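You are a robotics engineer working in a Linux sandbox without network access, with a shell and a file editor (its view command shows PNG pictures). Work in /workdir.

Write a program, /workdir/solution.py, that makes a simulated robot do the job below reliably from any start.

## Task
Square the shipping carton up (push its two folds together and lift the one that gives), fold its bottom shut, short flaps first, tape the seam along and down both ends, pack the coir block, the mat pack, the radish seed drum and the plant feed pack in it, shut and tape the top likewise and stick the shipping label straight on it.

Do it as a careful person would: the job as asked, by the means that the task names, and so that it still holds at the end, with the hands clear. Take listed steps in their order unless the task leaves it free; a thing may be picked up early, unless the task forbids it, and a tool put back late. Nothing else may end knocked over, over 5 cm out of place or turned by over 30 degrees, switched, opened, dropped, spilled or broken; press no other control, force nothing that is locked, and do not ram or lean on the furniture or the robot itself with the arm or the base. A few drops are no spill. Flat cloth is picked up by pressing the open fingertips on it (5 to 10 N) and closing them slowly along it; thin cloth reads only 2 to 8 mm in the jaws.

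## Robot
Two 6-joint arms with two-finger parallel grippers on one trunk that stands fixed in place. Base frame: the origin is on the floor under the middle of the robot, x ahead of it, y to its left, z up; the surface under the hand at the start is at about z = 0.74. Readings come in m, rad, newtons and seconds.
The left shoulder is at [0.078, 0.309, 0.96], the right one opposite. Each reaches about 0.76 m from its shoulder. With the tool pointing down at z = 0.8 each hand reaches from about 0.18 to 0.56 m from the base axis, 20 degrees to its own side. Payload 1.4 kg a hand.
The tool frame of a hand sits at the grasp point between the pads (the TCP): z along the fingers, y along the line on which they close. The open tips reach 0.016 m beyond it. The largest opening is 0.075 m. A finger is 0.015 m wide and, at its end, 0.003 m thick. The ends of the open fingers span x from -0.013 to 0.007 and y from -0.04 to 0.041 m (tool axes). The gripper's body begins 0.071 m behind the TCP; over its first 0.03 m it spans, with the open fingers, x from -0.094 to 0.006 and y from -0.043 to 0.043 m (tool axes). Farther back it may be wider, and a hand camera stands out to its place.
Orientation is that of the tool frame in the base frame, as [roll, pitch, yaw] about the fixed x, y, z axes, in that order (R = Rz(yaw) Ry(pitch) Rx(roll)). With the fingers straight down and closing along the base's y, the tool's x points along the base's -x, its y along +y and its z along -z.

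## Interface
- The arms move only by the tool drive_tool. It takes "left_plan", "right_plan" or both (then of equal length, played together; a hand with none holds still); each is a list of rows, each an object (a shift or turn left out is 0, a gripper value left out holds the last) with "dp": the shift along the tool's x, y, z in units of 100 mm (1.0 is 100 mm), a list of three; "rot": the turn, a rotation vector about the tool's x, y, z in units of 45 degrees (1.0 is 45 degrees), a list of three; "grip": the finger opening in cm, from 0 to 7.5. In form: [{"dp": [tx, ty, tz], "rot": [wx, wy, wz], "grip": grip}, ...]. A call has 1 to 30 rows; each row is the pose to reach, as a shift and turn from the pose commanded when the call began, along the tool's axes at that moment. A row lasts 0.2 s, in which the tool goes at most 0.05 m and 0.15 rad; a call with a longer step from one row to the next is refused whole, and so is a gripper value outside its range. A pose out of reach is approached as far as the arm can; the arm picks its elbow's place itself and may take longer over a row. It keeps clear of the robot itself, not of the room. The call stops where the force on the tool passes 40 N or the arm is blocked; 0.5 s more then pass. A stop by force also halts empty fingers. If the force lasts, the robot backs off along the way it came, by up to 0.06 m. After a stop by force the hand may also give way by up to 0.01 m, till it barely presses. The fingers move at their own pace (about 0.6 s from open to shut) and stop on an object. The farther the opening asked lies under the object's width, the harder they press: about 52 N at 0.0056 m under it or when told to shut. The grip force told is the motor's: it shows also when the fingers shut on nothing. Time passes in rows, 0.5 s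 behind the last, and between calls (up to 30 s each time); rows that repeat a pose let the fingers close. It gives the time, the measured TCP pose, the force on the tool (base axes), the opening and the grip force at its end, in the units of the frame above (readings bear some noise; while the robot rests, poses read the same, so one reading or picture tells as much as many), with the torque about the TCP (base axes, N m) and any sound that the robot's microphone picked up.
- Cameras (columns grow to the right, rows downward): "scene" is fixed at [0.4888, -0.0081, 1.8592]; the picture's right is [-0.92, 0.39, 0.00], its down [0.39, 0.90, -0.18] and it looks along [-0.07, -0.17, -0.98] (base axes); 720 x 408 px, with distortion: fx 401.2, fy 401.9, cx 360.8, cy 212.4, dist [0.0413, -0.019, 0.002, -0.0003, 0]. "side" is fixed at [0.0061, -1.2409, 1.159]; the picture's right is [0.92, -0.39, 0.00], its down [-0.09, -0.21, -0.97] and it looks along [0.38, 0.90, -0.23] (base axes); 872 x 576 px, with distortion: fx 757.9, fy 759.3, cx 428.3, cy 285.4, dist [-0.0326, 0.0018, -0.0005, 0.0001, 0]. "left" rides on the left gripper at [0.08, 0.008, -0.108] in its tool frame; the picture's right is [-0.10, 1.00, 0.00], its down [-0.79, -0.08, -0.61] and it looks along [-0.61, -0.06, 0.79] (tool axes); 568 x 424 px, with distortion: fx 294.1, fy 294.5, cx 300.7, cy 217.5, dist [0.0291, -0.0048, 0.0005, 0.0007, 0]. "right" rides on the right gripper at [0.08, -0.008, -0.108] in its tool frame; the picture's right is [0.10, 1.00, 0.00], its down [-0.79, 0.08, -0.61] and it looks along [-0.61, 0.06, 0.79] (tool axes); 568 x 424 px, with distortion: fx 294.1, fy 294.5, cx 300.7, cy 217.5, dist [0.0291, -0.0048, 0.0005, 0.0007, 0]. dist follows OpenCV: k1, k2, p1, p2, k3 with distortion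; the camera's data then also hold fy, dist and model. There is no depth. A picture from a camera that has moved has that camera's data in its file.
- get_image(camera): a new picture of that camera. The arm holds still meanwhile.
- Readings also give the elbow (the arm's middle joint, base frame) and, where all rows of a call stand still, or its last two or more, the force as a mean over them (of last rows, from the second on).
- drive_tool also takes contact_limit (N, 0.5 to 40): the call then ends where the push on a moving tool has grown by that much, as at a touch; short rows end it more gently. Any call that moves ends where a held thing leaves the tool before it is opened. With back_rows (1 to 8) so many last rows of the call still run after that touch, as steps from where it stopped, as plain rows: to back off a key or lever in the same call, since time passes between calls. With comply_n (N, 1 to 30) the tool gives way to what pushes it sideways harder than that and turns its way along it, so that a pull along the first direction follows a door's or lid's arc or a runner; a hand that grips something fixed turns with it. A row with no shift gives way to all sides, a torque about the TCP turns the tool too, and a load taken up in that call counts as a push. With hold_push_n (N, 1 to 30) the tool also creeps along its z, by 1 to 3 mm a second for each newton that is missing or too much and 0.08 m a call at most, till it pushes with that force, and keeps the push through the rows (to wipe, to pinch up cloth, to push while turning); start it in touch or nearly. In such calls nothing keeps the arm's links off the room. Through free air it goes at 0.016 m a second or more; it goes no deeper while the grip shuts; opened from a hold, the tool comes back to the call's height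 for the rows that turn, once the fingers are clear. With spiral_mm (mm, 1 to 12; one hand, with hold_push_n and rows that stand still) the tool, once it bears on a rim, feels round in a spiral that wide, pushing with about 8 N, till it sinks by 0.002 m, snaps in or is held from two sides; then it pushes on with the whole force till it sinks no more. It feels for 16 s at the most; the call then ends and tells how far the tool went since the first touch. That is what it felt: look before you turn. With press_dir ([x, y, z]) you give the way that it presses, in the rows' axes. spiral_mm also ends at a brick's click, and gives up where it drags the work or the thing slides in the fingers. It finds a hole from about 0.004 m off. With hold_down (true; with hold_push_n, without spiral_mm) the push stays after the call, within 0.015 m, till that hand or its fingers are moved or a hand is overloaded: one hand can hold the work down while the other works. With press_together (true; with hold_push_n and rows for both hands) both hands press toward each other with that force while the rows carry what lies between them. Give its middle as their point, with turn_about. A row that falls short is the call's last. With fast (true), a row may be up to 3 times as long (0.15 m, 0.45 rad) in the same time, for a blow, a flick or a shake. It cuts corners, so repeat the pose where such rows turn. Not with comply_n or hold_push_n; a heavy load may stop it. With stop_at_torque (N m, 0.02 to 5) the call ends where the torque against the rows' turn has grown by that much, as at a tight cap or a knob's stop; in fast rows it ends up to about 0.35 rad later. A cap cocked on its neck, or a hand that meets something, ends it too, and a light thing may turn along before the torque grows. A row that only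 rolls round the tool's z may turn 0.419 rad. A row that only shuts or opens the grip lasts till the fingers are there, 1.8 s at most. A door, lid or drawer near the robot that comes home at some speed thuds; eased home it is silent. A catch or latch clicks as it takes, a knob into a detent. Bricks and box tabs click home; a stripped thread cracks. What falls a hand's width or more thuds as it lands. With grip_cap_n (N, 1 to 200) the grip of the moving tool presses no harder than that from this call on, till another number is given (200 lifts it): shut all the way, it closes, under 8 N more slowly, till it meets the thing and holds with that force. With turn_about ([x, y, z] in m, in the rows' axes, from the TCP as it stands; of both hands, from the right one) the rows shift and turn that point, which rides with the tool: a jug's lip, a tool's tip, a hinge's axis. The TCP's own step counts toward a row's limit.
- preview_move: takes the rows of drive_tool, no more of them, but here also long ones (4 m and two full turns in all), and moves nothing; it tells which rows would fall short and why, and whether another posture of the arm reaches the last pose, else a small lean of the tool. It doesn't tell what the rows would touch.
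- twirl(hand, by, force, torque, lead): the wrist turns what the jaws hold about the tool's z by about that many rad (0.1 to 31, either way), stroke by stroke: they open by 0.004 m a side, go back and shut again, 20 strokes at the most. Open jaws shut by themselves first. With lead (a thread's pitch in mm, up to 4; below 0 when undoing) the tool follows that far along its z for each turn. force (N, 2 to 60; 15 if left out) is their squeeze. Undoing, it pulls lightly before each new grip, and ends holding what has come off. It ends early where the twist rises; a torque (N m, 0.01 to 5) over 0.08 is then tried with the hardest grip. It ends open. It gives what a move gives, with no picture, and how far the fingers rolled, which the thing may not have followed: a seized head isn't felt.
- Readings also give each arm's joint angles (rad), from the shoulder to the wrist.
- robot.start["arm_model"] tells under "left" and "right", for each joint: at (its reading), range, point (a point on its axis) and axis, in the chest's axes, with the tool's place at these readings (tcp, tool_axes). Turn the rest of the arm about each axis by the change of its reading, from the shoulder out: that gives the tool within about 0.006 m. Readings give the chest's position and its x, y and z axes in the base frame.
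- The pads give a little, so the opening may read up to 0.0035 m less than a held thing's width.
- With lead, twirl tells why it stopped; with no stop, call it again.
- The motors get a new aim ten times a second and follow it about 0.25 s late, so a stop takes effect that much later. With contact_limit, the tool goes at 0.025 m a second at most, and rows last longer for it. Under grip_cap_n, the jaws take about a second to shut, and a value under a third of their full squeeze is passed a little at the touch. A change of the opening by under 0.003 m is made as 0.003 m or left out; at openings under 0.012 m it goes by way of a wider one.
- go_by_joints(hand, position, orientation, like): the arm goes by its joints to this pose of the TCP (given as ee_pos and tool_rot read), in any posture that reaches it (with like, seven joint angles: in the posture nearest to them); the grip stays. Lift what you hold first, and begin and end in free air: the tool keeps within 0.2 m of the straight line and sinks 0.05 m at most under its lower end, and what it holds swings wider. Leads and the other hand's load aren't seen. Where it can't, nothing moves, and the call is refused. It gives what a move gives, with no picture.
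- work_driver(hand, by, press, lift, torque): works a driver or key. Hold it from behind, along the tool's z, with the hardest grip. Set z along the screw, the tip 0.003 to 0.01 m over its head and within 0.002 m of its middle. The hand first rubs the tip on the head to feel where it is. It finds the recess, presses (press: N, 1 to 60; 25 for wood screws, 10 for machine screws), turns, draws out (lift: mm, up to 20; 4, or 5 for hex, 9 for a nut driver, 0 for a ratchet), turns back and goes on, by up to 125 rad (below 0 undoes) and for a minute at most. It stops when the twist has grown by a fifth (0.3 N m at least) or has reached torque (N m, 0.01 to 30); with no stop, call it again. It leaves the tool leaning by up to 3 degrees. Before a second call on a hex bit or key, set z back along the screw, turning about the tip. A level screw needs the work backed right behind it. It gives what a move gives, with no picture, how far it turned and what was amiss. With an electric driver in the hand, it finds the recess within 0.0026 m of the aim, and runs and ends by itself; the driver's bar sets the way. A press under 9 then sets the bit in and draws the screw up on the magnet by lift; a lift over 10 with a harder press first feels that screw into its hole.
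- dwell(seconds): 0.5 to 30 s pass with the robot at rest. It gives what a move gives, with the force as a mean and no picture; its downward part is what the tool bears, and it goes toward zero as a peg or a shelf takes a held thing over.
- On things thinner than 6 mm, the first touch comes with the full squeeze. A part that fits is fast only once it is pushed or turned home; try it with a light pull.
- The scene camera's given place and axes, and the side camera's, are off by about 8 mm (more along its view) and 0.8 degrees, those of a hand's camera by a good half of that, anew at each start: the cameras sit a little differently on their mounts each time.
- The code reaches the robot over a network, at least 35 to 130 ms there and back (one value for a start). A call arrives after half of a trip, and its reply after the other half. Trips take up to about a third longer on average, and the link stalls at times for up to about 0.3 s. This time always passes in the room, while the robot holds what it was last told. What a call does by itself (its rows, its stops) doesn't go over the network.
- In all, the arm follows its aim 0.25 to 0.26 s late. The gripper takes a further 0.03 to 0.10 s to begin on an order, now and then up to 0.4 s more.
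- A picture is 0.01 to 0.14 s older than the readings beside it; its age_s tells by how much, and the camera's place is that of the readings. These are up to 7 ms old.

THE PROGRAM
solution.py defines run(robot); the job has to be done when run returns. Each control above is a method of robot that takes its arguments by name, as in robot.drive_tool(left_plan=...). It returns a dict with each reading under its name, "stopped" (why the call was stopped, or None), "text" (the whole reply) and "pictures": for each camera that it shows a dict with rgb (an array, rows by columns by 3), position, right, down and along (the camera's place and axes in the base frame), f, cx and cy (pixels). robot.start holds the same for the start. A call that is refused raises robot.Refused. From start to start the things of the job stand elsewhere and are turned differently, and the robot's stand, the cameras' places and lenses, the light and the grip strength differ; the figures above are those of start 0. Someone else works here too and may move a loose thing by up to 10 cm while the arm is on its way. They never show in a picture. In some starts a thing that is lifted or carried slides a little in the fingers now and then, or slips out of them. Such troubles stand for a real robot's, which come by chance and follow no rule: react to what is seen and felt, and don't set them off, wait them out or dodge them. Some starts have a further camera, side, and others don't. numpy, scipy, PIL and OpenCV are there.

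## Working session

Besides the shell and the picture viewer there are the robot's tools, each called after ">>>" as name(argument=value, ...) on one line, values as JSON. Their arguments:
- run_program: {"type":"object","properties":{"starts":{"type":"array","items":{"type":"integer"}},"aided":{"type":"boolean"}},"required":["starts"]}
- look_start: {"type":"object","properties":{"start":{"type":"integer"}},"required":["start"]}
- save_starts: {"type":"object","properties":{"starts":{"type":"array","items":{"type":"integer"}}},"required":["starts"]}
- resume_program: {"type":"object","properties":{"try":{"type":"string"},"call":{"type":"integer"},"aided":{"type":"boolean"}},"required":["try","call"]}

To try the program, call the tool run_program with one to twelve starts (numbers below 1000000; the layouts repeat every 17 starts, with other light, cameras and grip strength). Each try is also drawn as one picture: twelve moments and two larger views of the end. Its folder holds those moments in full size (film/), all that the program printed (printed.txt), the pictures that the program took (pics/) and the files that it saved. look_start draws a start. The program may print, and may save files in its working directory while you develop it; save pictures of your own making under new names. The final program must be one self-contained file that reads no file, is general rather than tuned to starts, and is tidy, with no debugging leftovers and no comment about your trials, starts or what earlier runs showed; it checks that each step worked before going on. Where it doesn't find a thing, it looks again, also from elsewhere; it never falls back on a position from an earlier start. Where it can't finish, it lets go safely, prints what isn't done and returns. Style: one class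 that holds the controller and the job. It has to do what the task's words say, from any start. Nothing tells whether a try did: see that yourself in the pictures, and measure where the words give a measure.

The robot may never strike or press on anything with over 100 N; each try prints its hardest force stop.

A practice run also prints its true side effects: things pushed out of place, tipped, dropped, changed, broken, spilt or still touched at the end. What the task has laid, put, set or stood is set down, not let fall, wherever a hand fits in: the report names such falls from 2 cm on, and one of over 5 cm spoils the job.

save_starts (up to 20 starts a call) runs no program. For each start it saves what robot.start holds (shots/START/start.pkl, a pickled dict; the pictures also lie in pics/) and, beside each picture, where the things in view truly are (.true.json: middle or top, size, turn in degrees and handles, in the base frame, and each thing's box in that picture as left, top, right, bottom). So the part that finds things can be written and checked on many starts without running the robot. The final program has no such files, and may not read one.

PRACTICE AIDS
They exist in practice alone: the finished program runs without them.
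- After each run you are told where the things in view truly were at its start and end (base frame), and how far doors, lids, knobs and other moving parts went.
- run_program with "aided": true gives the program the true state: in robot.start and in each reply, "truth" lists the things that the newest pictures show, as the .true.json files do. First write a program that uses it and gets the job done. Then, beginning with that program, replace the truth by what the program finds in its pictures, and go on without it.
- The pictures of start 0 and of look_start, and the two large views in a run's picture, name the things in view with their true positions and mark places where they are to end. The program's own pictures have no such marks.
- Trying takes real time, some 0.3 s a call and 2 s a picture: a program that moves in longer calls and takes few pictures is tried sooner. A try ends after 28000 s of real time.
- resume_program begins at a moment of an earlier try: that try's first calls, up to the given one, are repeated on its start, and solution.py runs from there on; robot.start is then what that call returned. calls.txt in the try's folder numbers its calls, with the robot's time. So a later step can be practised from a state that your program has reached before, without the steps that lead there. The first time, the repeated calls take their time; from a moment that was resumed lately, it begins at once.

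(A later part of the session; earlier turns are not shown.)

```bash
cd /workdir && ./mk -; ls shots | sort -n | tr '\n' ' '
```

```text
0 1 2 3 4 5 6 7 8 9 10 11 12 13 14 15 16 17 18 19 20 21 22 23 24 25 26 27 28 29 30 31 32 33 34 35 36 37 38 39 40 41 42 43 44 45 46 47 48 49 50 51 52 53 54 55 56 57 58 59 60 61 62 63 64 65 66 67 68 69 70 71 72 73 74 75 76 77 78 79 80 81 82 83 84 85 86 87 88 89 90 91 92 93 
```

>>> run_program(starts=[18,21,27,30,31,39,42,43,45,49,66,46], aided=true)

```text
start 18: the program ran to its end; ended at 386 s after 199 calls; force stops 0; side effects: none; picture: runs/094_start18/film.png
truly, at the start (base frame, m): shipping carton middle [0.48, 0.073, 0.742], turned -76.0 degrees; coir block middle [0.695, 0.125, 0.756], turned 68.0 degrees; shipping carton inside top [0.437, 0.062, 0.819], turned -76.0 degrees; mat pack middle [0.532, 0.293, 0.754], turned -153.0 degrees; radish seed drum middle [0.747, -0.077, 0.762], turned -159.0 degrees; plant feed pack middle [0.726, -0.174, 0.761], turned -60.0 degrees; shipping label middle [0.405, 0.374, 0.816], turned -76.0 degrees; shipping carton left bottom flap middle [0.39, 0.081, 0.749], turned to 0.0 degrees (shut 90.0, open 0.0); shipping carton left wall middle [0.473, 0.102, 0.749], turned to 2.0 degrees (shut 90.0, open 0.0); shipping carton front bottom flap middle [0.394, 0.051, 0.742], turned to 0.0 degrees (shut 90.0, open 0.0); label feeder middle [0.43, 0.38, 0.778], turned -76.0 degrees; shipping carton left top flap middle [0.555, 0.123, 0.749], turned to 0.0 degrees (shut 90.0, open 0.0); shipping carton front top flap middle [0.566, 0.094, 0.742], turned to 0.0 degrees (shut 90.0, open 0.0); shipping carton back bottom flap middle [0.43, -0.094, 0.751], turned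 to 0.0 degrees (shut 90.0, open 0.0); shipping carton back wall middle [0.516, -0.073, 0.751], turned to 178.0 degrees (shut 90.0, open 0.0); shipping carton right bottom flap middle [0.441, -0.122, 0.745], turned to -0.0 degrees (shut 90.0, open 0.0)
truly, at the end (base frame, m): shipping carton middle [0.48, 0.073, 0.742], turned -76.0 degrees; coir block middle [0.491, 0.525, 0.756], turned -15.0 degrees; shipping carton inside top [0.437, 0.062, 0.819], turned -76.0 degrees; mat pack middle [0.346, 0.497, 0.754], turned -141.0 degrees; radish seed drum middle [0.747, -0.077, 0.762], turned -159.0 degrees; plant feed pack middle [0.445, -0.302, 0.761], turned -91.0 degrees; shipping label middle [0.405, 0.374, 0.816], turned -76.0 degrees; shipping carton back top flap middle [0.602, -0.051, 0.751], turned to 0.0 degrees (shut 90.0, open 0.0); shipping carton left wall middle [0.473, 0.102, 0.749], turned to 2.0 degrees (shut 90.0, open 0.0); shipping carton left bottom flap middle [0.39, 0.081, 0.749], turned to 0.0 degrees (shut 90.0, open 0.0); shipping carton back wall middle [0.516, -0.073, 0.751], turned to 178.0 degrees (shut 90.0, open 0.0); shipping carton front bottom flap middle [0.394, 0.051, 0.742], turned to 0.0 degrees (shut 90.0, open 0.0); shipping carton left top flap middle [0.555, 0.123, 0.749], turned to 0.0 degrees (shut 90.0, open 0.0); shipping carton front top flap middle [0.566, 0.094, 0.742], turned to 0.0 degrees (shut 90.0, open 0.0); green tape gun middle [0.649, -0.361, 0.769], turned 18.0 degrees; leaflet middle [0.895, 0.077, 0.873], turned -78.0 degrees
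truly, parts that move: shipping carton left bottom flap turns from 90 (shut) to 0 (open) degrees: 0 at the start, 0 to 0 on the way, 0 at the end; shipping carton left wall turns from 90 (shut) to 0 (open) degrees: 2 at the start, 2 to 2 on the way, 2 at the end; shipping carton front bottom flap turns from 90 (shut) to 0 (open) degrees: 0 at the start, 0 to 0 on the way, 0 at the end; shipping carton left top flap turns from 90 (shut) to 0 (open) degrees: 0 at the start, 0 to 0 on the way, 0 at the end; shipping carton front top flap turns from 90 (shut) to 0 (open) degrees: 0 at the start, 0 to 0 on the way, 0 at the end; shipping carton back bottom flap turns from 90 (shut) to 0 (open) degrees: 0 at the start, 0 to 0 on the way, 0 at the end; shipping carton back wall turns from 90 (shut) to 0 (open) degrees: 178 at the start, 178 to 178 on the way, 178 at the end; shipping carton right bottom flap turns from 90 (shut) to 0 (open) degrees: -0 at the start, -0 to -0 on the way, -0 at the end
While moving the coir block aside: the coir block is not in the fingers.

start 21: the program ran to its end; ended at 1510 s after 839 calls; force stops 0; side effects: none; picture: runs/094_start21/film.png
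truly, at the start (base frame, m): shipping carton middle [0.447, -0.131, 0.735], turned -108.0 degrees; coir block middle [0.65, 0.048, 0.749], turned 142.0 degrees; shipping carton inside top [0.404, -0.117, 0.811], turned -108.0 degrees; mat pack middle [0.449, 0.062, 0.747], turned 83.0 degrees; radish seed drum middle [0.666, -0.221, 0.755], turned -145.0 degrees; plant feed pack middle [0.347, -0.413, 0.754], turned 28.0 degrees; shipping label middle [0.567, 0.214, 0.808], turned -85.0 degrees; shipping carton back bottom flap middle [0.317, -0.247, 0.744], turned to 0.0 degrees (shut 90.0, open 0.0); shipping carton right bottom flap middle [0.312, -0.277, 0.737], turned to -0.0 degrees (shut 90.0, open 0.0); shipping carton back wall middle [0.402, -0.274, 0.744], turned to 178.0 degrees (shut 90.0, open 0.0); shipping carton right wall middle [0.392, -0.302, 0.737], turned to 2.0 degrees (shut 90.0, open 0.0); shipping carton front bottom flap middle [0.362, -0.104, 0.735], turned to 0.0 degrees (shut 90.0, open 0.0); shipping carton back top flap middle [0.486, -0.3, 0.744], turned to 0.0 degrees (shut 90.0, open 0.0); shipping carton left bottom flap middle [0.375, -0.076, 0.741], turned to 0.0 degrees (shut 90.0, open 0.0); shipping carton right top flap middle [0.473, -0.328, 0.737], turned to -0.0 degrees (shut 90.0, open 0.0); shipping carton left wall middle [0.456, -0.102, 0.741], turned to 2.0 degrees (shut 90.0, open 0.0)
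truly, at the end (base frame, m): shipping carton middle [0.393, -0.104, 0.785], turned 156.0 degrees; shipping label middle [0.427, -0.01, 0.838], turned -115.0 degrees; green tape gun middle [0.436, -0.623, 0.762], turned 7.0 degrees
truly, parts that move: shipping carton back bottom flap turns from 90 (shut) to 0 (open) degrees: 0 at the start, -8.9 to 90.4 on the way, 90 at the end; shipping carton right bottom flap turns from 90 (shut) to 0 (open) degrees: -0 at the start, -0 to 142.8 on the way, 89.7 at the end; shipping carton back wall turns from 90 (shut) to 0 (open) degrees: 178 at the start, 45 to 178 on the way, 90.5 at the end; shipping carton right wall turns from 90 (shut) to 0 (open) degrees: 2 at the start, 2 to 135 on the way, 89.5 at the end; shipping carton front bottom flap turns from 90 (shut) to 0 (open) degrees: 0 at the start, -2.2 to 90.4 on the way, 90 at the end; shipping carton back top flap turns from 90 (shut) to 0 (open) degrees: 0 at the start, -2.6 to 90.4 on the way, 90.3 at the end; shipping carton left bottom flap turns from 90 (shut) to 0 (open) degrees: 0 at the start, 0 to 145.8 on the way, 89.8 at the end; shipping carton right top flap turns from 90 (shut) to 0 (open) degrees: -0 at the start, -6.5 to 144.8 on the way, 90.2 at the end
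While moving the coir block aside: the coir block is not where it was.
The carton is packed, taped and labelled.

start 27: the program ran to its end; ended at 1495 s after 821 calls; force stops 0; side effects: none; picture: runs/094_start27/film.png
truly, at the start (base frame, m): shipping carton middle [0.454, 0.058, 0.745], turned -65.0 degrees; coir block middle [0.481, 0.422, 0.759], turned -159.0 degrees; shipping carton inside top [0.414, 0.039, 0.822], turned -65.0 degrees; mat pack middle [0.27, 0.23, 0.757], turned -87.0 degrees; radish seed drum middle [0.658, 0.109, 0.765], turned 174.0 degrees; plant feed pack middle [0.705, -0.201, 0.764], turned -135.0 degrees; shipping label middle [0.261, 0.397, 0.818], turned -84.0 degrees; shipping carton front bottom flap middle [0.373, 0.02, 0.745], turned to 0.0 degrees (shut 90.0, open 0.0); shipping carton left bottom flap middle [0.364, 0.049, 0.751], turned to 0.0 degrees (shut 90.0, open 0.0); label feeder middle [0.287, 0.399, 0.781], turned -84.0 degrees; shipping carton back bottom flap middle [0.437, -0.115, 0.754], turned to 0.0 degrees (shut 90.0, open 0.0); shipping carton left wall middle [0.441, 0.085, 0.751], turned to 2.0 degrees (shut 90.0, open 0.0); shipping carton right bottom flap middle [0.453, -0.141, 0.747], turned to -0.0 degrees (shut 90.0, open 0.0); shipping carton left top flap middle [0.518, 0.121, 0.751], turned to 0.0 degrees (shut 90.0, open 0.0); shipping carton back wall middle [0.517, -0.078, 0.754], turned to 178.0 degrees (shut 90.0, open 0.0); shipping carton front top flap middle [0.535, 0.095, 0.745], turned to 0.0 degrees (shut 90.0, open 0.0)
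truly, at the end (base frame, m): shipping carton middle [0.386, -0.102, 0.795], turned 156.0 degrees; shipping label middle [0.41, -0.013, 0.848], turned -115.0 degrees; label feeder middle [0.285, 0.434, 0.781], turned -86.0 degrees
truly, parts that move: shipping carton front bottom flap turns from 90 (shut) to 0 (open) degrees: 0 at the start, -2 to 90.4 on the way, 90 at the end; shipping carton left bottom flap turns from 90 (shut) to 0 (open) degrees: 0 at the start, 0 to 144.7 on the way, 89.8 at the end; shipping carton back bottom flap turns from 90 (shut) to 0 (open) degrees: 0 at the start, -10.2 to 90.3 on the way, 90.1 at the end; shipping carton left wall turns from 90 (shut) to 0 (open) degrees: 2 at the start, 2 to 135 on the way, 88.7 at the end; shipping carton right bottom flap turns from 90 (shut) to 0 (open) degrees: -0 at the start, -0 to 145.8 on the way, 89.7 at the end; shipping carton left top flap turns from 90 (shut) to 0 (open) degrees: 0 at the start, -0.3 to 140.9 on the way, 90 at the end; shipping carton back wall turns from 90 (shut) to 0 (open) degrees: 178 at the start, 45 to 178 on the way, 91.3 at the end; shipping carton front top flap turns from 90 (shut) to 0 (open) degrees: 0 at the start, -6.9 to 90.4 on the way, 90.3 at the end
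While moving the plant feed pack aside: the plant feed pack has moved.
The carton is packed, taped and labelled.

start 30: the program ran to its end; ended at 1405 s after 772 calls; force stops 0; side effects: none; picture: runs/094_start30/film.png
truly, at the start (base frame, m): shipping carton middle [0.357, 0.069, 0.732], turned -65.0 degrees; coir block middle [0.573, 0.121, 0.747], turned 124.0 degrees; shipping carton inside top [0.317, 0.05, 0.809], turned -65.0 degrees; mat pack middle [0.624, 0.254, 0.745], turned -16.0 degrees; radish seed drum middle [0.411, -0.24, 0.753], turned 164.0 degrees; plant feed pack middle [0.562, -0.191, 0.752], turned -114.0 degrees; shipping label middle [0.405, 0.307, 0.806], turned -102.0 degrees; shipping carton back bottom flap middle [0.341, -0.104, 0.742], turned to 0.0 degrees (shut 90.0, open 0.0); shipping carton front bottom flap middle [0.277, 0.031, 0.732], turned to 0.0 degrees (shut 90.0, open 0.0); shipping carton right bottom flap middle [0.358, -0.13, 0.735], turned to -0.0 degrees (shut 90.0, open 0.0); shipping carton left bottom flap middle [0.268, 0.06, 0.739], turned to 0.0 degrees (shut 90.0, open 0.0); shipping carton back wall middle [0.421, -0.066, 0.742], turned to 178.0 degrees (shut 90.0, open 0.0); shipping carton right wall middle [0.434, -0.094, 0.735], turned to 2.0 degrees (shut 90.0, open 0.0); shipping carton left wall middle [0.344, 0.097, 0.739], turned to 2.0 degrees (shut 90.0, open 0.0); label feeder middle [0.43, 0.301, 0.768], turned -102.0 degrees; shipping carton back top flap middle [0.502, -0.028, 0.742], turned to 0.0 degrees (shut 90.0, open 0.0)
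truly, at the end (base frame, m): shipping carton middle [0.396, -0.102, 0.783], turned 156.0 degrees; shipping label middle [0.426, -0.011, 0.836], turned -115.0 degrees; green tape gun middle [0.37, -0.389, 0.76], turned -7.0 degrees
truly, parts that move: shipping carton back bottom flap turns from 90 (shut) to 0 (open) degrees: 0 at the start, -9.7 to 90.5 on the way, 90.1 at the end; shipping carton front bottom flap turns from 90 (shut) to 0 (open) degrees: 0 at the start, -2.4 to 90.5 on the way, 90 at the end; shipping carton right bottom flap turns from 90 (shut) to 0 (open) degrees: -0 at the start, -0 to 146.5 on the way, 89.9 at the end; shipping carton left bottom flap turns from 90 (shut) to 0 (open) degrees: 0 at the start, 0 to 147 on the way, 89.8 at the end; shipping carton back wall turns from 90 (shut) to 0 (open) degrees: 178 at the start, 45 to 178 on the way, 91 at the end; shipping carton right wall turns from 90 (shut) to 0 (open) degrees: 2 at the start, 2 to 135 on the way, 89 at the end; shipping carton left wall turns from 90 (shut) to 0 (open) degrees: 2 at the start, 2 to 135 on the way, 89 at the end; shipping carton back top flap turns from 90 (shut) to 0 (open) degrees: 0 at the start, -1.4 to 90.4 on the way, 90.3 at the end
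The carton is packed, taped and labelled.

start 31: the program ran to its end; ended at 1368 s after 767 calls; force stops 0; side effects: none; picture: runs/094_start31/film.png
truly, at the start (base frame, m): shipping carton middle [0.437, -0.041, 0.749], turned -87.0 degrees; coir block middle [0.507, 0.211, 0.764], turned -125.0 degrees; shipping carton inside top [0.392, -0.043, 0.826], turned -87.0 degrees; mat pack middle [0.327, 0.182, 0.762], turned 13.0 degrees; radish seed drum middle [0.554, -0.322, 0.77], turned -87.0 degrees; plant feed pack middle [0.271, -0.253, 0.769], turned -43.0 degrees; shipping label middle [0.404, 0.372, 0.823], turned -101.0 degrees; shipping carton front bottom flap middle [0.348, -0.045, 0.749], turned to 0.0 degrees (shut 90.0, open 0.0); shipping carton back bottom flap middle [0.355, -0.195, 0.758], turned to 0.0 degrees (shut 90.0, open 0.0); shipping carton left bottom flap middle [0.35, -0.015, 0.756], turned to 0.0 degrees (shut 90.0, open 0.0); shipping carton right bottom flap middle [0.36, -0.224, 0.752], turned to -0.0 degrees (shut 90.0, open 0.0); shipping carton back wall middle [0.443, -0.191, 0.758], turned to 178.0 degrees (shut 90.0, open 0.0); shipping carton left wall middle [0.435, -0.011, 0.756], turned to 2.0 degrees (shut 90.0, open 0.0); shipping carton right wall middle [0.445, -0.221, 0.752], turned to 2.0 degrees (shut 90.0, open 0.0); shipping carton front top flap middle [0.525, -0.037, 0.749], turned to 0.0 degrees (shut 90.0, open 0.0); shipping carton left top flap middle [0.52, -0.007, 0.756], turned to 0.0 degrees (shut 90.0, open 0.0)
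truly, at the end (base frame, m): shipping carton middle [0.389, -0.105, 0.8], turned 156.0 degrees; shipping label middle [0.422, -0.016, 0.852], turned -115.0 degrees; green tape gun middle [0.365, -0.475, 0.777], turned 12.0 degrees; label feeder middle [0.43, 0.367, 0.785], turned -101.0 degrees
truly, parts that move: shipping carton front bottom flap turns from 90 (shut) to 0 (open) degrees: 0 at the start, -2.1 to 90.4 on the way, 90 at the end; shipping carton back bottom flap turns from 90 (shut) to 0 (open) degrees: 0 at the start, -10.5 to 90.3 on the way, 90.1 at the end; shipping carton left bottom flap turns from 90 (shut) to 0 (open) degrees: 0 at the start, 0 to 145.3 on the way, 89.7 at the end; shipping carton right bottom flap turns from 90 (shut) to 0 (open) degrees: -0 at the start, -0 to 145 on the way, 89.8 at the end; shipping carton back wall turns from 90 (shut) to 0 (open) degrees: 178 at the start, 45 to 178 on the way, 88.8 at the end; shipping carton left wall turns from 90 (shut) to 0 (open) degrees: 2 at the start, 2 to 135 on the way, 91.2 at the end; shipping carton right wall turns from 90 (shut) to 0 (open) degrees: 2 at the start, 2 to 135 on the way, 91.2 at the end; shipping carton front top flap turns from 90 (shut) to 0 (open) degrees: 0 at the start, -5.3 to 90.4 on the way, 90.2 at the end
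While moving the coir block aside: the coir block is not where it was.
While packing the mat pack: the mat pack is not where it was.
The carton is packed, taped and labelled.

start 39: the program ran to its end; ended at 1499 s after 826 calls; force stops 0; side effects: none; picture: runs/094_start39/film.png
truly, at the start (base frame, m): shipping carton middle [0.406, 0.003, 0.739], turned -92.0 degrees; coir block middle [0.597, 0.152, 0.753], turned 82.0 degrees; shipping carton inside top [0.361, 0.005, 0.815], turned -92.0 degrees; mat pack middle [0.628, 0.032, 0.751], turned -19.0 degrees; radish seed drum middle [0.606, -0.323, 0.759], turned 131.0 degrees; plant feed pack middle [0.614, -0.239, 0.758], turned -28.0 degrees; shipping label middle [0.417, 0.313, 0.812], turned -92.0 degrees; green tape gun middle [0.447, -0.461, 0.766], turned 2.0 degrees; shipping carton left bottom flap middle [0.322, 0.037, 0.745], turned to 0.0 degrees (shut 90.0, open 0.0); shipping carton front bottom flap middle [0.317, 0.007, 0.739], turned to 0.0 degrees (shut 90.0, open 0.0); shipping carton left wall middle [0.407, 0.033, 0.745], turned to 2.0 degrees (shut 90.0, open 0.0); shipping carton left top flap middle [0.492, 0.03, 0.745], turned to 0.0 degrees (shut 90.0, open 0.0); shipping carton back bottom flap middle [0.311, -0.143, 0.748], turned to 0.0 degrees (shut 90.0, open 0.0); label feeder middle [0.443, 0.312, 0.774], turned -92.0 degrees; shipping carton front top flap middle [0.494, 0.0, 0.739], turned to 0.0 degrees (shut 90.0, open 0.0); shipping carton back wall middle [0.4, -0.147, 0.748], turned to 178.0 degrees (shut 90.0, open 0.0)
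truly, at the end (base frame, m): shipping carton middle [0.386, -0.108, 0.789], turned 156.0 degrees; shipping label middle [0.417, -0.011, 0.842], turned -114.0 degrees; label feeder middle [0.443, 0.312, 0.774], turned -92.0 degrees
truly, parts that move: shipping carton left bottom flap turns from 90 (shut) to 0 (open) degrees: 0 at the start, -0.9 to 144.6 on the way, 89.7 at the end; shipping carton front bottom flap turns from 90 (shut) to 0 (open) degrees: 0 at the start, -13.6 to 90.7 on the way, 90 at the end; shipping carton left wall turns from 90 (shut) to 0 (open) degrees: 2 at the start, 2 to 135 on the way, 89.9 at the end; shipping carton left top flap turns from 90 (shut) to 0 (open) degrees: 0 at the start, -1.2 to 140.8 on the way, 90.8 at the end; shipping carton back bottom flap turns from 90 (shut) to 0 (open) degrees: 0 at the start, -17.5 to 90.6 on the way, 90.2 at the end; shipping carton front top flap turns from 90 (shut) to 0 (open) degrees: 0 at the start, -6.4 to 90.5 on the way, 90.4 at the end; shipping carton back wall turns from 90 (shut) to 0 (open) degrees: 178 at the start, 45 to 178 on the way, 90.1 at the end; shipping carton right bottom flap turns from 90 (shut) to 0 (open) degrees: -0 at the start, -0 to 145.4 on the way, 89.7 at the end
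While packing the coir block: the carton has moved.
The carton is packed, taped and labelled.

start 42: the program ran to its end; ended at 1715 s after 906 calls; force stops 0; side effects: none; picture: runs/094_start42/film.png
truly, at the start (base frame, m): shipping carton middle [0.269, 0.214, 0.737], turned -21.0 degrees; coir block middle [0.431, 0.532, 0.751], turned -144.0 degrees; shipping carton inside top [0.253, 0.173, 0.814], turned -21.0 degrees; mat pack middle [0.404, 0.379, 0.749], turned -22.0 degrees; radish seed drum middle [0.364, -0.094, 0.757], turned -155.0 degrees; plant feed pack middle [0.538, 0.054, 0.756], turned -157.0 degrees; shipping label middle [0.134, 0.546, 0.81], turned -23.0 degrees; shipping carton back bottom flap middle [0.377, 0.078, 0.746], turned to 0.0 degrees (shut 90.0, open 0.0); shipping carton front bottom flap middle [0.237, 0.131, 0.737], turned to 0.0 degrees (shut 90.0, open 0.0); shipping carton left top flap middle [0.271, 0.305, 0.743], turned to 0.0 degrees (shut 90.0, open 0.0); shipping carton left bottom flap middle [0.21, 0.146, 0.743], turned to 0.0 degrees (shut 90.0, open 0.0); shipping carton right bottom flap middle [0.407, 0.071, 0.739], turned to -0.0 degrees (shut 90.0, open 0.0); shipping carton front top flap middle [0.3, 0.297, 0.737], turned to 0.0 degrees (shut 90.0, open 0.0); shipping carton left wall middle [0.241, 0.225, 0.743], turned to 2.0 degrees (shut 90.0, open 0.0); shipping carton back wall middle [0.409, 0.161, 0.746], turned to 178.0 degrees (shut 90.0, open 0.0); shipping carton right wall middle [0.437, 0.15, 0.739], turned to 2.0 degrees (shut 90.0, open 0.0)
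truly, at the end (base frame, m): shipping carton middle [0.423, 0.106, 0.787], turned -14.0 degrees; shipping label middle [0.406, 0.052, 0.84], turned -105.0 degrees; label feeder middle [0.144, 0.569, 0.773], turned -23.0 degrees
truly, parts that move: shipping carton back bottom flap turns from 90 (shut) to 0 (open) degrees: 0 at the start, -6.8 to 90.4 on the way, 90 at the end; shipping carton front bottom flap turns from 90 (shut) to 0 (open) degrees: 0 at the start, -3.4 to 90.4 on the way, 90.1 at the end; shipping carton left top flap turns from 90 (shut) to 0 (open) degrees: 0 at the start, -4.8 to 146.1 on the way, 92.5 at the end; shipping carton left bottom flap turns from 90 (shut) to 0 (open) degrees: 0 at the start, 0 to 143.6 on the way, 89.7 at the end; shipping carton right bottom flap turns from 90 (shut) to 0 (open) degrees: -0 at the start, -0 to 142.8 on the way, 89.8 at the end; shipping carton front top flap turns from 90 (shut) to 0 (open) degrees: 0 at the start, -1.4 to 90.5 on the way, 90.5 at the end; shipping carton left wall turns from 90 (shut) to 0 (open) degrees: 2 at the start, 2 to 135 on the way, 89.7 at the end; shipping carton back wall turns from 90 (shut) to 0 (open) degrees: 178 at the start, 45 to 178 on the way, 90.3 at the end
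While moving the plant feed pack aside: a move was cut short: stopped in row 7 (left hand): the held thing left the tool; the commanded pose is now the measured one.
While packing the mat pack: a move was cut short: stopped in row 6 (left hand): the held thing left the tool; the commanded pose is now the measured one.
The carton is packed, taped and labelled.

start 43: the program ran to its end; ended at 1589 s after 796 calls; force stops 0; side effects: none; picture: runs/094_start43/film.png
truly, at the start (base frame, m): shipping carton middle [0.466, 0.202, 0.749], turned 38.0 degrees; coir block middle [0.593, 0.511, 0.763], turned 117.0 degrees; shipping carton inside top [0.493, 0.166, 0.825], turned 38.0 degrees; mat pack middle [0.355, 0.364, 0.761], turned 120.0 degrees; radish seed drum middle [0.515, -0.126, 0.769], turned -91.0 degrees; plant feed pack middle [0.504, -0.009, 0.768], turned 162.0 degrees; shipping label middle [0.386, 0.53, 0.822], turned -81.0 degrees; shipping carton left top flap middle [0.39, 0.251, 0.755], turned to 0.0 degrees (shut 90.0, open 0.0); shipping carton front top flap middle [0.412, 0.272, 0.749], turned to 0.0 degrees (shut 90.0, open 0.0); label feeder middle [0.412, 0.534, 0.784], turned -81.0 degrees; shipping carton left wall middle [0.442, 0.183, 0.755], turned to 2.0 degrees (shut 90.0, open 0.0); shipping carton back top flap middle [0.531, 0.363, 0.758], turned to 0.0 degrees (shut 90.0, open 0.0); shipping carton back wall middle [0.585, 0.293, 0.758], turned to 178.0 degrees (shut 90.0, open 0.0); shipping carton left bottom flap middle [0.494, 0.116, 0.755], turned to 0.0 degrees (shut 90.0, open 0.0); shipping carton front bottom flap middle [0.52, 0.131, 0.749], turned to 0.0 degrees (shut 90.0, open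 0.0); shipping carton back bottom flap middle [0.639, 0.223, 0.758], turned to 0.0 degrees (shut 90.0, open 0.0)
truly, at the end (base frame, m): shipping carton middle [0.446, 0.041, 0.799], turned -23.0 degrees; shipping label middle [0.414, -0.008, 0.852], turned -114.0 degrees; label feeder middle [0.412, 0.534, 0.784], turned -81.0 degrees
truly, parts that move: shipping carton left top flap turns from 90 (shut) to 0 (open) degrees: 0 at the start, -6.1 to 145.7 on the way, 90.1 at the end; shipping carton front top flap turns from 90 (shut) to 0 (open) degrees: 0 at the start, -1.4 to 90.4 on the way, 90.3 at the end; shipping carton left wall turns from 90 (shut) to 0 (open) degrees: 2 at the start, 2 to 135 on the way, 89.2 at the end; shipping carton back top flap turns from 90 (shut) to 0 (open) degrees: 0 at the start, -7.4 to 90.4 on the way, 90.3 at the end; shipping carton back wall turns from 90 (shut) to 0 (open) degrees: 178 at the start, 45 to 178 on the way, 90.8 at the end; shipping carton left bottom flap turns from 90 (shut) to 0 (open) degrees: 0 at the start, 0 to 142.2 on the way, 89.8 at the end; shipping carton front bottom flap turns from 90 (shut) to 0 (open) degrees: 0 at the start, -2.1 to 90.3 on the way, 90.1 at the end; shipping carton back bottom flap turns from 90 (shut) to 0 (open) degrees: 0 at the start, -6.6 to 90.4 on the way, 90 at the end
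The carton is packed, taped and labelled.

start 45: the program ran to its end; ended at 1427 s after 762 calls; force stops 0; side effects: none; picture: runs/094_start45/film.png
truly, at the start (base frame, m): shipping carton middle [0.524, -0.202, 0.747], turned -132.0 degrees; coir block middle [0.466, 0.051, 0.761], turned -96.0 degrees; shipping carton inside top [0.491, -0.172, 0.824], turned -132.0 degrees; mat pack middle [0.65, 0.021, 0.759], turned -40.0 degrees; radish seed drum middle [0.59, -0.411, 0.767], turned 155.0 degrees; plant feed pack middle [0.671, -0.48, 0.766], turned 170.0 degrees; shipping label middle [0.692, 0.148, 0.821], turned -75.0 degrees; green tape gun middle [0.412, -0.642, 0.774], turned 14.0 degrees; shipping carton right top flap middle [0.466, -0.392, 0.75], turned to -0.0 degrees (shut 90.0, open 0.0); shipping carton right wall middle [0.403, -0.335, 0.75], turned to 2.0 degrees (shut 90.0, open 0.0); shipping carton back top flap middle [0.489, -0.373, 0.756], turned to 0.0 degrees (shut 90.0, open 0.0); shipping carton back wall middle [0.423, -0.313, 0.756], turned to 178.0 degrees (shut 90.0, open 0.0); shipping carton right bottom flap middle [0.34, -0.278, 0.75], turned to -0.0 degrees (shut 90.0, open 0.0); shipping carton back bottom flap middle [0.357, -0.253, 0.756], turned to 0.0 degrees (shut 90.0, open 0.0)
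truly, at the end (base frame, m): shipping carton middle [0.406, -0.103, 0.798], turned 158.0 degrees; shipping label middle [0.438, -0.007, 0.85], turned -112.0 degrees; green tape gun middle [0.409, -0.636, 0.774], turned 15.0 degrees
truly, parts that move: shipping carton right top flap turns from 90 (shut) to 0 (open) degrees: -0 at the start, -0 to 143.5 on the way, 90 at the end; shipping carton right wall turns from 90 (shut) to 0 (open) degrees: 2 at the start, 2 to 135 on the way, 89 at the end; shipping carton back top flap turns from 90 (shut) to 0 (open) degrees: 0 at the start, -1.5 to 90.4 on the way, 90.3 at the end; shipping carton back wall turns from 90 (shut) to 0 (open) degrees: 178 at the start, 45 to 178 on the way, 91 at the end; shipping carton right bottom flap turns from 90 (shut) to 0 (open) degrees: -0 at the start, -0 to 143.8 on the way, 89.7 at the end; shipping carton back bottom flap turns from 90 (shut) to 0 (open) degrees: 0 at the start, -7.1 to 90.4 on the way, 90 at the end; shipping carton left bottom flap turns from 90 (shut) to 0 (open) degrees: 0 at the start, 0 to 142.6 on the way, 89.7 at the end; shipping carton front bottom flap turns from 90 (shut) to 0 (open) degrees: 0 at the start, -2.3 to 90.3 on the way, 90 at the end
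While moving the coir block aside: the coir block is not where it was.
The carton is packed, taped and labelled.

start 49: the program ran to its end; ended at 1406 s after 777 calls; force stops 0; side effects: none; picture: runs/094_start49/film.png
truly, at the start (base frame, m): shipping carton middle [0.364, -0.29, 0.74], turned -116.0 degrees; coir block middle [0.635, -0.324, 0.754], turned 75.0 degrees; shipping carton inside top [0.324, -0.271, 0.816], turned -116.0 degrees; mat pack middle [0.576, -0.217, 0.752], turned -19.0 degrees; radish seed drum middle [0.518, -0.475, 0.76], turned -95.0 degrees; plant feed pack middle [0.48, -0.552, 0.759], turned 2.0 degrees; shipping label middle [0.566, 0.113, 0.813], turned -150.0 degrees; shipping carton back wall middle [0.299, -0.425, 0.749], turned to 178.0 degrees (shut 90.0, open 0.0); shipping carton back bottom flap middle [0.219, -0.386, 0.749], turned to 0.0 degrees (shut 90.0, open 0.0); shipping carton back top flap middle [0.379, -0.464, 0.749], turned to 0.0 degrees (shut 90.0, open 0.0); shipping carton front bottom flap middle [0.284, -0.251, 0.74], turned to 0.0 degrees (shut 90.0, open 0.0); shipping carton left wall middle [0.378, -0.263, 0.746], turned to 2.0 degrees (shut 90.0, open 0.0); shipping carton left bottom flap middle [0.301, -0.226, 0.746], turned to 0.0 degrees (shut 90.0, open 0.0); shipping carton front top flap middle [0.444, -0.329, 0.74], turned to 0.0 degrees (shut 90.0, open 0.0); shipping carton left top flap middle [0.454, -0.3, 0.746], turned to 0.0 degrees (shut 90.0, open 0.0); green tape gun middle [0.325, -0.669, 0.767], turned -26.0 degrees
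truly, at the end (base frame, m): shipping carton middle [0.472, -0.064, 0.79], turned -33.0 degrees; shipping label middle [0.44, -0.109, 0.843], turned -123.0 degrees; green tape gun middle [0.324, -0.674, 0.767], turned -27.0 degrees
truly, parts that move: shipping carton back wall turns from 90 (shut) to 0 (open) degrees: 178 at the start, 45 to 178 on the way, 90.8 at the end; shipping carton back bottom flap turns from 90 (shut) to 0 (open) degrees: 0 at the start, -9.5 to 90.3 on the way, 90 at the end; shipping carton back top flap turns from 90 (shut) to 0 (open) degrees: 0 at the start, -7 to 90.4 on the way, 90.3 at the end; shipping carton front bottom flap turns from 90 (shut) to 0 (open) degrees: 0 at the start, -4 to 90.3 on the way, 90 at the end; shipping carton left wall turns from 90 (shut) to 0 (open) degrees: 2 at the start, 2 to 135 on the way, 89.2 at the end; shipping carton left bottom flap turns from 90 (shut) to 0 (open) degrees: 0 at the start, 0 to 136.3 on the way, 89.8 at the end; shipping carton front top flap turns from 90 (shut) to 0 (open) degrees: 0 at the start, -1.4 to 90.4 on the way, 90.3 at the end; shipping carton left top flap turns from 90 (shut) to 0 (open) degrees: 0 at the start, -2.2 to 142.1 on the way, 90 at the end
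While packing the mat pack: the mat pack has moved.
The carton is packed, taped and labelled.

start 66: the program ran to its end; ended at 238 s after 128 calls; force stops 0; side effects: none; picture: runs/094_start66/film.png
truly, at the start (base frame, m): shipping carton middle [0.463, 0.052, 0.733], turned -71.0 degrees; coir block middle [0.679, 0.22, 0.748], turned 120.0 degrees; shipping carton inside top [0.421, 0.038, 0.81], turned -71.0 degrees; mat pack middle [0.56, 0.253, 0.746], turned 26.0 degrees; radish seed drum middle [0.702, 0.031, 0.754], turned -50.0 degrees; plant feed pack middle [0.73, -0.052, 0.753], turned 47.0 degrees; shipping label middle [0.32, 0.48, 0.807], turned -105.0 degrees; shipping carton front bottom flap middle [0.379, 0.023, 0.733], turned to 0.0 degrees (shut 90.0, open 0.0); shipping carton back bottom flap middle [0.428, -0.118, 0.742], turned to 0.0 degrees (shut 90.0, open 0.0); shipping carton left bottom flap middle [0.373, 0.053, 0.74], turned to 0.0 degrees (shut 90.0, open 0.0); label feeder middle [0.346, 0.473, 0.769], turned -105.0 degrees; shipping carton right bottom flap middle [0.441, -0.146, 0.736], turned to -0.0 degrees (shut 90.0, open 0.0); shipping carton left wall middle [0.453, 0.081, 0.74], turned to 2.0 degrees (shut 90.0, open 0.0); shipping carton back wall middle [0.512, -0.089, 0.742], turned to 178.0 degrees (shut 90.0, open 0.0); shipping carton left top flap middle [0.533, 0.109, 0.74], turned to 0.0 degrees (shut 90.0, open 0.0); shipping carton right wall middle [0.522, -0.118, 0.736], turned to 2.0 degrees (shut 90.0, open 0.0)
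truly, at the end (base frame, m): coir block middle [0.339, 0.32, 0.748], turned -146.0 degrees; shipping carton inside top [0.421, 0.038, 0.81], turned -71.0 degrees; mat pack middle [0.467, 0.371, 0.746], turned 11.0 degrees; radish seed drum middle [0.702, 0.031, 0.754], turned -50.0 degrees; plant feed pack middle [0.73, -0.052, 0.753], turned 47.0 degrees; shipping label middle [0.32, 0.48, 0.807], turned -105.0 degrees; shipping carton front top flap middle [0.547, 0.081, 0.733], turned to 0.0 degrees (shut 90.0, open 0.0); shipping carton back top flap middle [0.596, -0.06, 0.742], turned to 0.0 degrees (shut 90.0, open 0.0); shipping carton back bottom flap middle [0.428, -0.118, 0.742], turned to 0.0 degrees (shut 90.0, open 0.0); shipping carton left top flap middle [0.533, 0.109, 0.74], turned to 0.0 degrees (shut 90.0, open 0.0); shipping carton right bottom flap middle [0.441, -0.146, 0.736], turned to -0.0 degrees (shut 90.0, open 0.0); shipping carton right top flap middle [0.602, -0.09, 0.736], turned to -0.0 degrees (shut 90.0, open 0.0); shipping carton back wall middle [0.512, -0.089, 0.742], turned to 178.0 degrees (shut 90.0, open 0.0); shipping carton right wall middle [0.522, -0.118, 0.736], turned to 2.0 degrees (shut 90.0, open 0.0); shipping carton left wall middle [0.453, 0.081, 0.74], turned to 2.0 degrees (shut 90.0, open 0.0); leaflet middle [0.9, 0.127, 0.864], turned -79.0 degrees
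truly, parts that move: shipping carton front bottom flap turns from 90 (shut) to 0 (open) degrees: 0 at the start, 0 to 0 on the way, 0 at the end; shipping carton back bottom flap turns from 90 (shut) to 0 (open) degrees: 0 at the start, 0 to 0 on the way, 0 at the end; shipping carton left bottom flap turns from 90 (shut) to 0 (open) degrees: 0 at the start, 0 to 0 on the way, 0 at the end; shipping carton right bottom flap turns from 90 (shut) to 0 (open) degrees: -0 at the start, -0 to -0 on the way, -0 at the end; shipping carton left wall turns from 90 (shut) to 0 (open) degrees: 2 at the start, 2 to 2 on the way, 2 at the end; shipping carton back wall turns from 90 (shut) to 0 (open) degrees: 178 at the start, 178 to 178 on the way, 178 at the end; shipping carton left top flap turns from 90 (shut) to 0 (open) degrees: 0 at the start, 0 to 0 on the way, 0 at the end; shipping carton right wall turns from 90 (shut) to 0 (open) degrees: 2 at the start, 2 to 2 on the way, 2 at the end

start 46: the program ran to its end; ended at 1356 s after 749 calls; force stops 0; side effects: none; picture: runs/094_start46/film.png
truly, at the start (base frame, m): shipping carton middle [0.415, -0.01, 0.741], turned -89.0 degrees; coir block middle [0.475, 0.163, 0.756], turned -179.0 degrees; shipping carton inside top [0.371, -0.011, 0.818], turned -89.0 degrees; mat pack middle [0.62, 0.004, 0.754], turned 102.0 degrees; radish seed drum middle [0.506, -0.35, 0.762], turned 34.0 degrees; plant feed pack middle [0.653, -0.276, 0.761], turned 137.0 degrees; shipping label middle [0.408, 0.3, 0.815], turned -89.0 degrees; shipping carton back bottom flap middle [0.33, -0.162, 0.75], turned to 0.0 degrees (shut 90.0, open 0.0); shipping carton right bottom flap middle [0.334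, -0.192, 0.744], turned to -0.0 degrees (shut 90.0, open 0.0); shipping carton back wall middle [0.418, -0.16, 0.75], turned to 178.0 degrees (shut 90.0, open 0.0); shipping carton right wall middle [0.419, -0.19, 0.744], turned to 2.0 degrees (shut 90.0, open 0.0); shipping carton left bottom flap middle [0.33, 0.018, 0.748], turned to 0.0 degrees (shut 90.0, open 0.0); shipping carton left wall middle [0.415, 0.02, 0.748], turned to 2.0 degrees (shut 90.0, open 0.0); shipping carton front bottom flap middle [0.326, -0.012, 0.741], turned to 0.0 degrees (shut 90.0, open 0.0); shipping carton right top flap middle [0.504, -0.188, 0.744], turned to -0.0 degrees (shut 90.0, open 0.0); shipping carton back top flap middle [0.507, -0.158, 0.75], turned to 0.0 degrees (shut 90.0, open 0.0)
truly, at the end (base frame, m): shipping carton middle [0.39, -0.102, 0.792], turned 156.0 degrees; shipping label middle [0.424, -0.007, 0.845], turned -114.0 degrees
truly, parts that move: shipping carton back bottom flap turns from 90 (shut) to 0 (open) degrees: 0 at the start, -9.7 to 90.4 on the way, 90.1 at the end; shipping carton right bottom flap turns from 90 (shut) to 0 (open) degrees: -0 at the start, -0 to 149.5 on the way, 89.8 at the end; shipping carton back wall turns from 90 (shut) to 0 (open) degrees: 178 at the start, 45 to 178 on the way, 91.2 at the end; shipping carton right wall turns from 90 (shut) to 0 (open) degrees: 2 at the start, 2 to 135 on the way, 88.8 at the end; shipping carton left bottom flap turns from 90 (shut) to 0 (open) degrees: 0 at the start, 0 to 144.2 on the way, 89.8 at the end; shipping carton left wall turns from 90 (shut) to 0 (open) degrees: 2 at the start, 2 to 135 on the way, 88.8 at the end; shipping carton front bottom flap turns from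 90 (shut) to 0 (open) degrees: 0 at the start, -2.3 to 90.5 on the way, 90 at the end; shipping carton right top flap turns from 90 (shut) to 0 (open) degrees: -0 at the start, -5.5 to 143.7 on the way, 90 at the end
The carton is packed, taped and labelled.
```

```bash
cd /workdir; for r in 18 66; do tail -5 runs/094_start$r/log.txt | cut -c1-400; done; grep -h "^real" runs/094*/log.txt; grep -n "def cheapest" -A18 src/10_shapes.py
```

```text
>> moving the radish seed drum aside
   relocate right [0.475, -0.4, 0.738] 12.453 7.033 0.01
 194 383s R 698,-104,813 e-2,0,2 r1 F-13,-3,4 g73
EXC error("OpenCV(4.12.0) /io/opencv/modules/imgproc/src/imgwarp.cpp:1713: error: (-215:Assertion failed) dst.cols < SHRT_MAX && dst.rows < SHRT_MAX && src.cols < SHRT_MAX && src.rows < SHRT_MAX in function 'remap'\n") do_job:2163 work_on:2198 attempt:2179 relocate:1883 pick:1804 confirm:1264 trace:587 <genexpr>:587 sample:334
real 621 cpu 95 clock 384.0
>> moving the radish seed drum aside
   relocate left [0.425, 0.6, 0.731] 5.114 2.243 0.016
 123 235s L 667,59,811 e-3,-1,0 r1 F-12,4,3 g75
EXC error("OpenCV(4.12.0) /io/opencv/modules/imgproc/src/imgwarp.cpp:1713: error: (-215:Assertion failed) dst.cols < SHRT_MAX && dst.rows < SHRT_MAX && src.cols < SHRT_MAX && src.rows < SHRT_MAX in function 'remap'\n") do_job:2163 work_on:2198 attempt:2179 relocate:1883 pick:1804 confirm:1264 trace:587 <genexpr>:587 sample:334
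real 427 cpu 57 clock 236.2
real 621 cpu 95 clock 384.0
real 2010 cpu 169 clock 1509.5
real 2088 cpu 163 clock 1495.4
real 2103 cpu 212 clock 1404.6
real 1888 cpu 148 clock 1368.3
real 2081 cpu 169 clock 1498.5
real 2566 cpu 256 clock 1714.5
real 2470 cpu 409 clock 1589.2
real 1988 cpu 179 clock 1427.0
real 1950 cpu 142 clock 1355.8
real 2173 cpu 265 clock 1405.5
real 427 cpu 57 clock 236.2
73:def cheapest(plan, choices, enough=0):
74-    """The cheapest of the plans that can be made for the choices, or the first one that is cheap enough."""
75-    plans, fault = [], Trouble("there is no room")
76-    for choice in choices:
77-        try:
78-            plans.append(plan(choice))
79-        except Trouble as trouble:
80-            fault = trouble
81-        if plans and plans[-1].cost < enough:
82-            break
83-    if not plans:
84-        raise fault
85-    return min(plans, key=lambda made: made.cost)
```

```bash
cd /workdir && grep -n "^def sample" -A8 src/20_vision.py; grep -n "^def trace" -A36 src/25_looks.py
```

```text
27:def sample(image, pixels):
28-    """Values of an image at any array of pixels; zero outside it."""
29-    flat = np.asarray(pixels, np.float32).reshape(-1, 2)
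30-    rows = np.pad(flat, ((0, 256 - len(flat) % 256), (0, 0))).reshape(-1, 256, 2)
31-    values = cv2.remap(image, rows, None, cv2.INTER_LINEAR).reshape((-1,) + image.shape[2:])
32-    return values[:len(flat)].reshape(np.shape(pixels)[:-1] + image.shape[2:])
33-
34-
35-def gripper_outline(grip):
139:def trace(view, good):
140-    """The pose near a known one at which the silhouette of one of the goods is sharpest; shadows are soft and do not mislead it."""
141-    boxes = solid(good)
142-    if is_round(good):
143-        boxes = [Box(boxes[0].centre, boxes[0].half * (0.98, 0.26, 1), rot(Z, angle)) for angle in range(0, 180, 30)]
144-    which, local, normal = outline(view, boxes, 0.004)
145-    points, best, grazing = spots(boxes, which, local) - good.p, np.zeros(4), int(unit(view.p - good.p)[2] < 0.55)
146-    for step, count in ((vec(0.0015, 0.0015, 0.0015, 3), (14, 14, 5 * grazing, 4)), (vec(0.0004, 0.0004, 0.0004, 0.6), (4, 4, 3 * grazing, 4))):
147-        moves = best + step * np.column_stack(grid(*[range(-n, n + 1) for n in count]))
148-        pixels = project(view, (good.p + moves[:, :3])[:, None] + points @ rot(Z, -moves[:, 3]))
149-        outer, inner = (sample(view.tints, pixels + side * normal) for side in (1.5, -1.5))
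150-        shown = sample(view.open, pixels + 3 * normal)
151-        score = (np.tanh(norm(outer - inner) ** 2 / 0.025) * shown).sum(1) / np.maximum(shown.sum(1), 0.6 * len(points))
152-        best = moves[score.argmax()]
153-    return changed(good, p=good.p + best[:3], R=rot(Z, best[3]) @ good.R, score=score.max())
```

```bash
cd /workdir && python3 - <<'E'
from ed import *
put('trace','''
def trace(view, good):
    """The pose near a known one at which the silhouette of one of the goods is sharpest; shadows are soft and do not mislead it."""
    boxes, turns, rises = solid(good), 4, 5 * int(unit(view.p - good.p)[2] < 0.55)
    if is_round(good):
        boxes, turns = [Box(boxes[0].centre, boxes[0].half * (0.98, 0.26, 1), rot(Z, angle)) for angle in range(0, 180, 30)], 0
    which, local, normal = outline(view, boxes, 0.004)
    points, best = spots(boxes, which, local) - good.p, np.zeros(4)

    def sharpness(moves):
        pixels = project(view, (good.p + moves[:, :3])[:, None] + points @ rot(Z, -moves[:, 3]))
        outer, inner = (sample(view.tints, pixels + side * normal) for side in (1.5, -1.5))
        shown = sample(view.open, pixels + 3 * normal)
        return (np.tanh(norm(outer - inner) ** 2 / 0.025) * shown).sum(1) / np.maximum(shown.sum(1), 0.6 * len(points))

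    if not len(points):
        return None
    for step, count in ((vec(0.0015, 0.0015, 0.0015, 3), 14), (vec(0.0004, 0.0004, 0.0003, 0.6), 4)):
        moves = best + step * np.column_stack(grid(*[range(-n, n + 1) for n in (count, count, rises, turns)]))
        score = np.concatenate([sharpness(some) for some in np.array_split(moves, 20)])
        best = moves[score.argmax()]
    return changed(good, p=good.p + best[:3], R=rot(Z, best[3]) @ good.R, score=score.max())
''')
sub('''        except Trouble as trouble:
            left =''','''        except Exception as trouble:
            left =''')
sub('''        except Trouble as trouble:
            print(f"While''','''        except Exception as trouble:
            print(f"While''')
sub("log('TROUBLE', trouble,","log('TROUBLE', trouble if isinstance(trouble, Trouble) else 'BUG ' + repr(trouble),")
E
cat > a.py <<'E'
from off import *
import time
for r in ('094_start18','094_start66'):
    f=[x for x in views(r) if 'scene' not in x][-1]; s,v=load(f); t=time.time(); g=trace(v,s.things['radish seed drum']); print(f,g.score,mm(g.p-true_thing(s.T,'radish seed drum').p),time.time()-t)
E
python3 a.py; grep -h "confirm \(coir\|mat\|radi\|plan\)" runs/094*/log.txt | awk '{print $2,$3,$4,$5,$6,$7}' | grep NO | head -30; grep -A2 "confirm \(coir\|mat\).* NO" runs/094*/log.txt | grep -A1 "spot" | cut -c10-150 | head -40
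```

```text
runs/094_start18/view0196_right.pk 0.974322 11,8,3 0.10189127922058105
runs/094_start66/view0125_left.pk 0.98770285 9,-11,-3 0.09010100364685059
coir 0.43/1.0 NO err -45,0,2 1
plan 0.48/1.0 NO err -26,51,-9 16
coir 0.83/1.0 NO err 1,-4,0 0
coir 0.81/1.0 NO err -4,-4,0 -1
coir 0.80/1.0 NO err -7,-4,0 -1
mat 0.20/1.0 NO err -6,-53,0 -3
coir 0.82/1.0 NO err -11,-4,0 -1
coir 0.79/1.0 NO err 8,1,1 -1
mat 0.51/1.0 NO err -22,22,6 -90
start21/log.txt-   spot coir 0.46/0.1 NO err 73,-1,2 -12
start21/log.txt-TROUBLE the coir block is not where it was relocate:1883 pick:1804 confirm:1272

start27/log.txt-   spot coir 0.75/1.0 err 3,-3,0 1
start27/log.txt- 502 924s L 460,418,776 e-2,1,-1 r1 F1,-1,3 g75

start31/log.txt-   spot coir 0.66/1.0 NO err 1,-3,0 -2
start31/log.txt-TROUBLE the coir block is not where it was relocate:1883 pick:1804 confirm:1272

start31/log.txt-   spot coir 0.72/1.0 err -4,-3,0 -1
start31/log.txt- 111 198s L 504,215,783 e-1,1,1 r0 F1,0,3 g72

start31/log.txt-   spot mat  0.62/0.7 NO err -2,-3,0 -1
start31/log.txt-TROUBLE the mat pack is not where it was pack:1919 pick:1804 confirm:1272

start31/log.txt-   spot coir 0.75/1.0 err -4,-7,0 -1
start31/log.txt- 499 898s L 309,461,782 e-2,0,0 r0 F1,-1,4 g75

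start45/log.txt-   spot coir 0.62/1.0 NO err -1,-1,1 -1
start45/log.txt-TROUBLE the coir block is not where it was relocate:1883 pick:1804 confirm:1272

start49/log.txt-   spot mat  0.92/1.0 err -1,-2,6 -0
start49/log.txt-TROUBLE the mat pack has moved pack:1919 pick:1804 confirm:1274
```

```bash
cd /workdir; sed -n 100,107p src/00_geometry.py; grep -n "^def inverse" -A26 src/00_geometry.py | tail -12; cat > a.py <<'E'
from off import *
s=full(6); c=s.things['coir block']; h='left'; foot=arm_foot(h)
for k,t in s.things.items(): print(k,mm(t.p),round(heading(t.R[:,0])))
print([ (mm(p[:2]),round(norm((p-foot)[:2]),3).item()) for p in c.p+vec((1,1,0),(1,-1,0),(-1,1,0),(-1,-1,0))*c.size/2@c.R.T])
hd=-13.5
for roll in (0,-30,30,-60,60,-90,90):
  o=f'roll {roll}: '
  for tilt in (40,50,55,60,65,70,75):
    r=np.arange(0.6,0.8,0.001); R=leaning(hd,tilt,hd+roll); tip=vec(*foot[:2],s.table_z+0.03)+r[:,None]*rot(Z,hd)[:,0]
    q,room=inverse(tip-R@TIP,np.broadcast_to(R,(len(r),3,3)),h); k=np.flatnonzero(room>0)
    if len(k): k=k[-1]; b=s.balls(h,q[k],0); o+=f' t{tilt}:{r[k]*1000:.0f}/g{s.clearance(h,b,("table",),("coir block","arm","mat pack","radish seed drum","plant feed pack"))*1000:.0f}'
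  print(o)
E
python3 a.py
```

```text
SIDE = {"left": 1, "right": -1}
OTHER = {"left": "right", "right": "left"}
Q_LOW = vec(-2.583, -1.535, 0.035, -1.535, 0.035, -2.059)
Q_HIGH = vec(3.019, 2.059, 3.054, 1.535, 3.106, 2.059)
STIFFNESS = vec(80, 80, 80, 10, 10, 10)
FRICTION_LAG = vec(0.48, 1.48, 1.05, 1.3, 1.0, 0.87) * DEG
UPPER_ARM, FOREARM, WRIST, HAND = 0.264, vec(-0.06, 0, 0.245), 0.074, vec(0.044, 0, 0.166)
161-    q = np.stack([-side * azimuth, shoulder, elbow, pitch - shoulder - elbow, np.pi / 2 - side * sway,
162-                  -side * np.arctan2(rest[..., 1, 0], rest[..., 0, 0])], -1)
163-    return q, np.minimum(np.minimum(q - Q_LOW, Q_HIGH - q).min(-1), 10 * (UPPER_ARM + fore - span))
164-
165-
166-def joint_torques(q, hand, point, force):
167-    """What the joints must give for a force at a point that is given in the tool's axes."""
168-    (shoulder, upper), (elbow, _), (knuckle, wrist), (p, tool) = links(q, hand)
169-    side, across, hub = SIDE[hand], upper[:, 1], knuckle + WRIST * wrist[:, 2]
170-    axes = np.array([-side * Z, across, across, across, -side * wrist[:, 0], -side * tool[:, 2]])
171-    pivots = np.array([arm_foot(hand), shoulder, elbow, knuckle, hub, hub])
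172-    return np.cross(axes, p + tool @ point - pivots) @ force
coir block 769,169,747 71
mat pack 384,179,747 -22
radish seed drum 516,-323,747 66
plant feed pack 718,-171,747 -65
carton 502,-109,753 -81
feeder 509,243,747 9
leaflet 776,-169,747 14
gun 555,-531,776 25
[('758,218', 0.703), ('807,201', 0.754), ('731,137', 0.69), ('780,120', 0.742)]
roll 0:  t40:664/g-16 t50:701/g-2 t55:717/g11 t60:732/g7 t65:744/g-7 t70:754/g-21 t75:761/g-35
roll -30:  t40:668/g-3 t50:704/g20 t55:720/g33 t60:734/g21 t65:746/g7 t70:755/g-6 t75:762/g-19
roll 30:  t40:668/g32 t50:704/g42 t55:720/g28 t60:734/g14 t65:746/g0 t70:755/g-13 t75:762/g-27
roll -60:  t40:679/g50 t50:713/g51 t55:728/g47 t60:740/g43 t65:750/g38 t70:757/g28 t75:762/g16
roll 60:  t40:679/g57 t50:713/g48 t55:728/g38 t60:740/g30 t65:750/g25 t70:757/g15 t75:762/g3
roll -90:  t40:695/g57 t50:726/g50 t55:738/g43 t60:748/g38 t65:756/g33 t70:761/g20 t75:763/g5
roll 90:  t40:695/g57 t50:726/g50 t55:738/g47 t60:748/g43 t65:756/g25 t70:761/g5 t75:763/g-16
```

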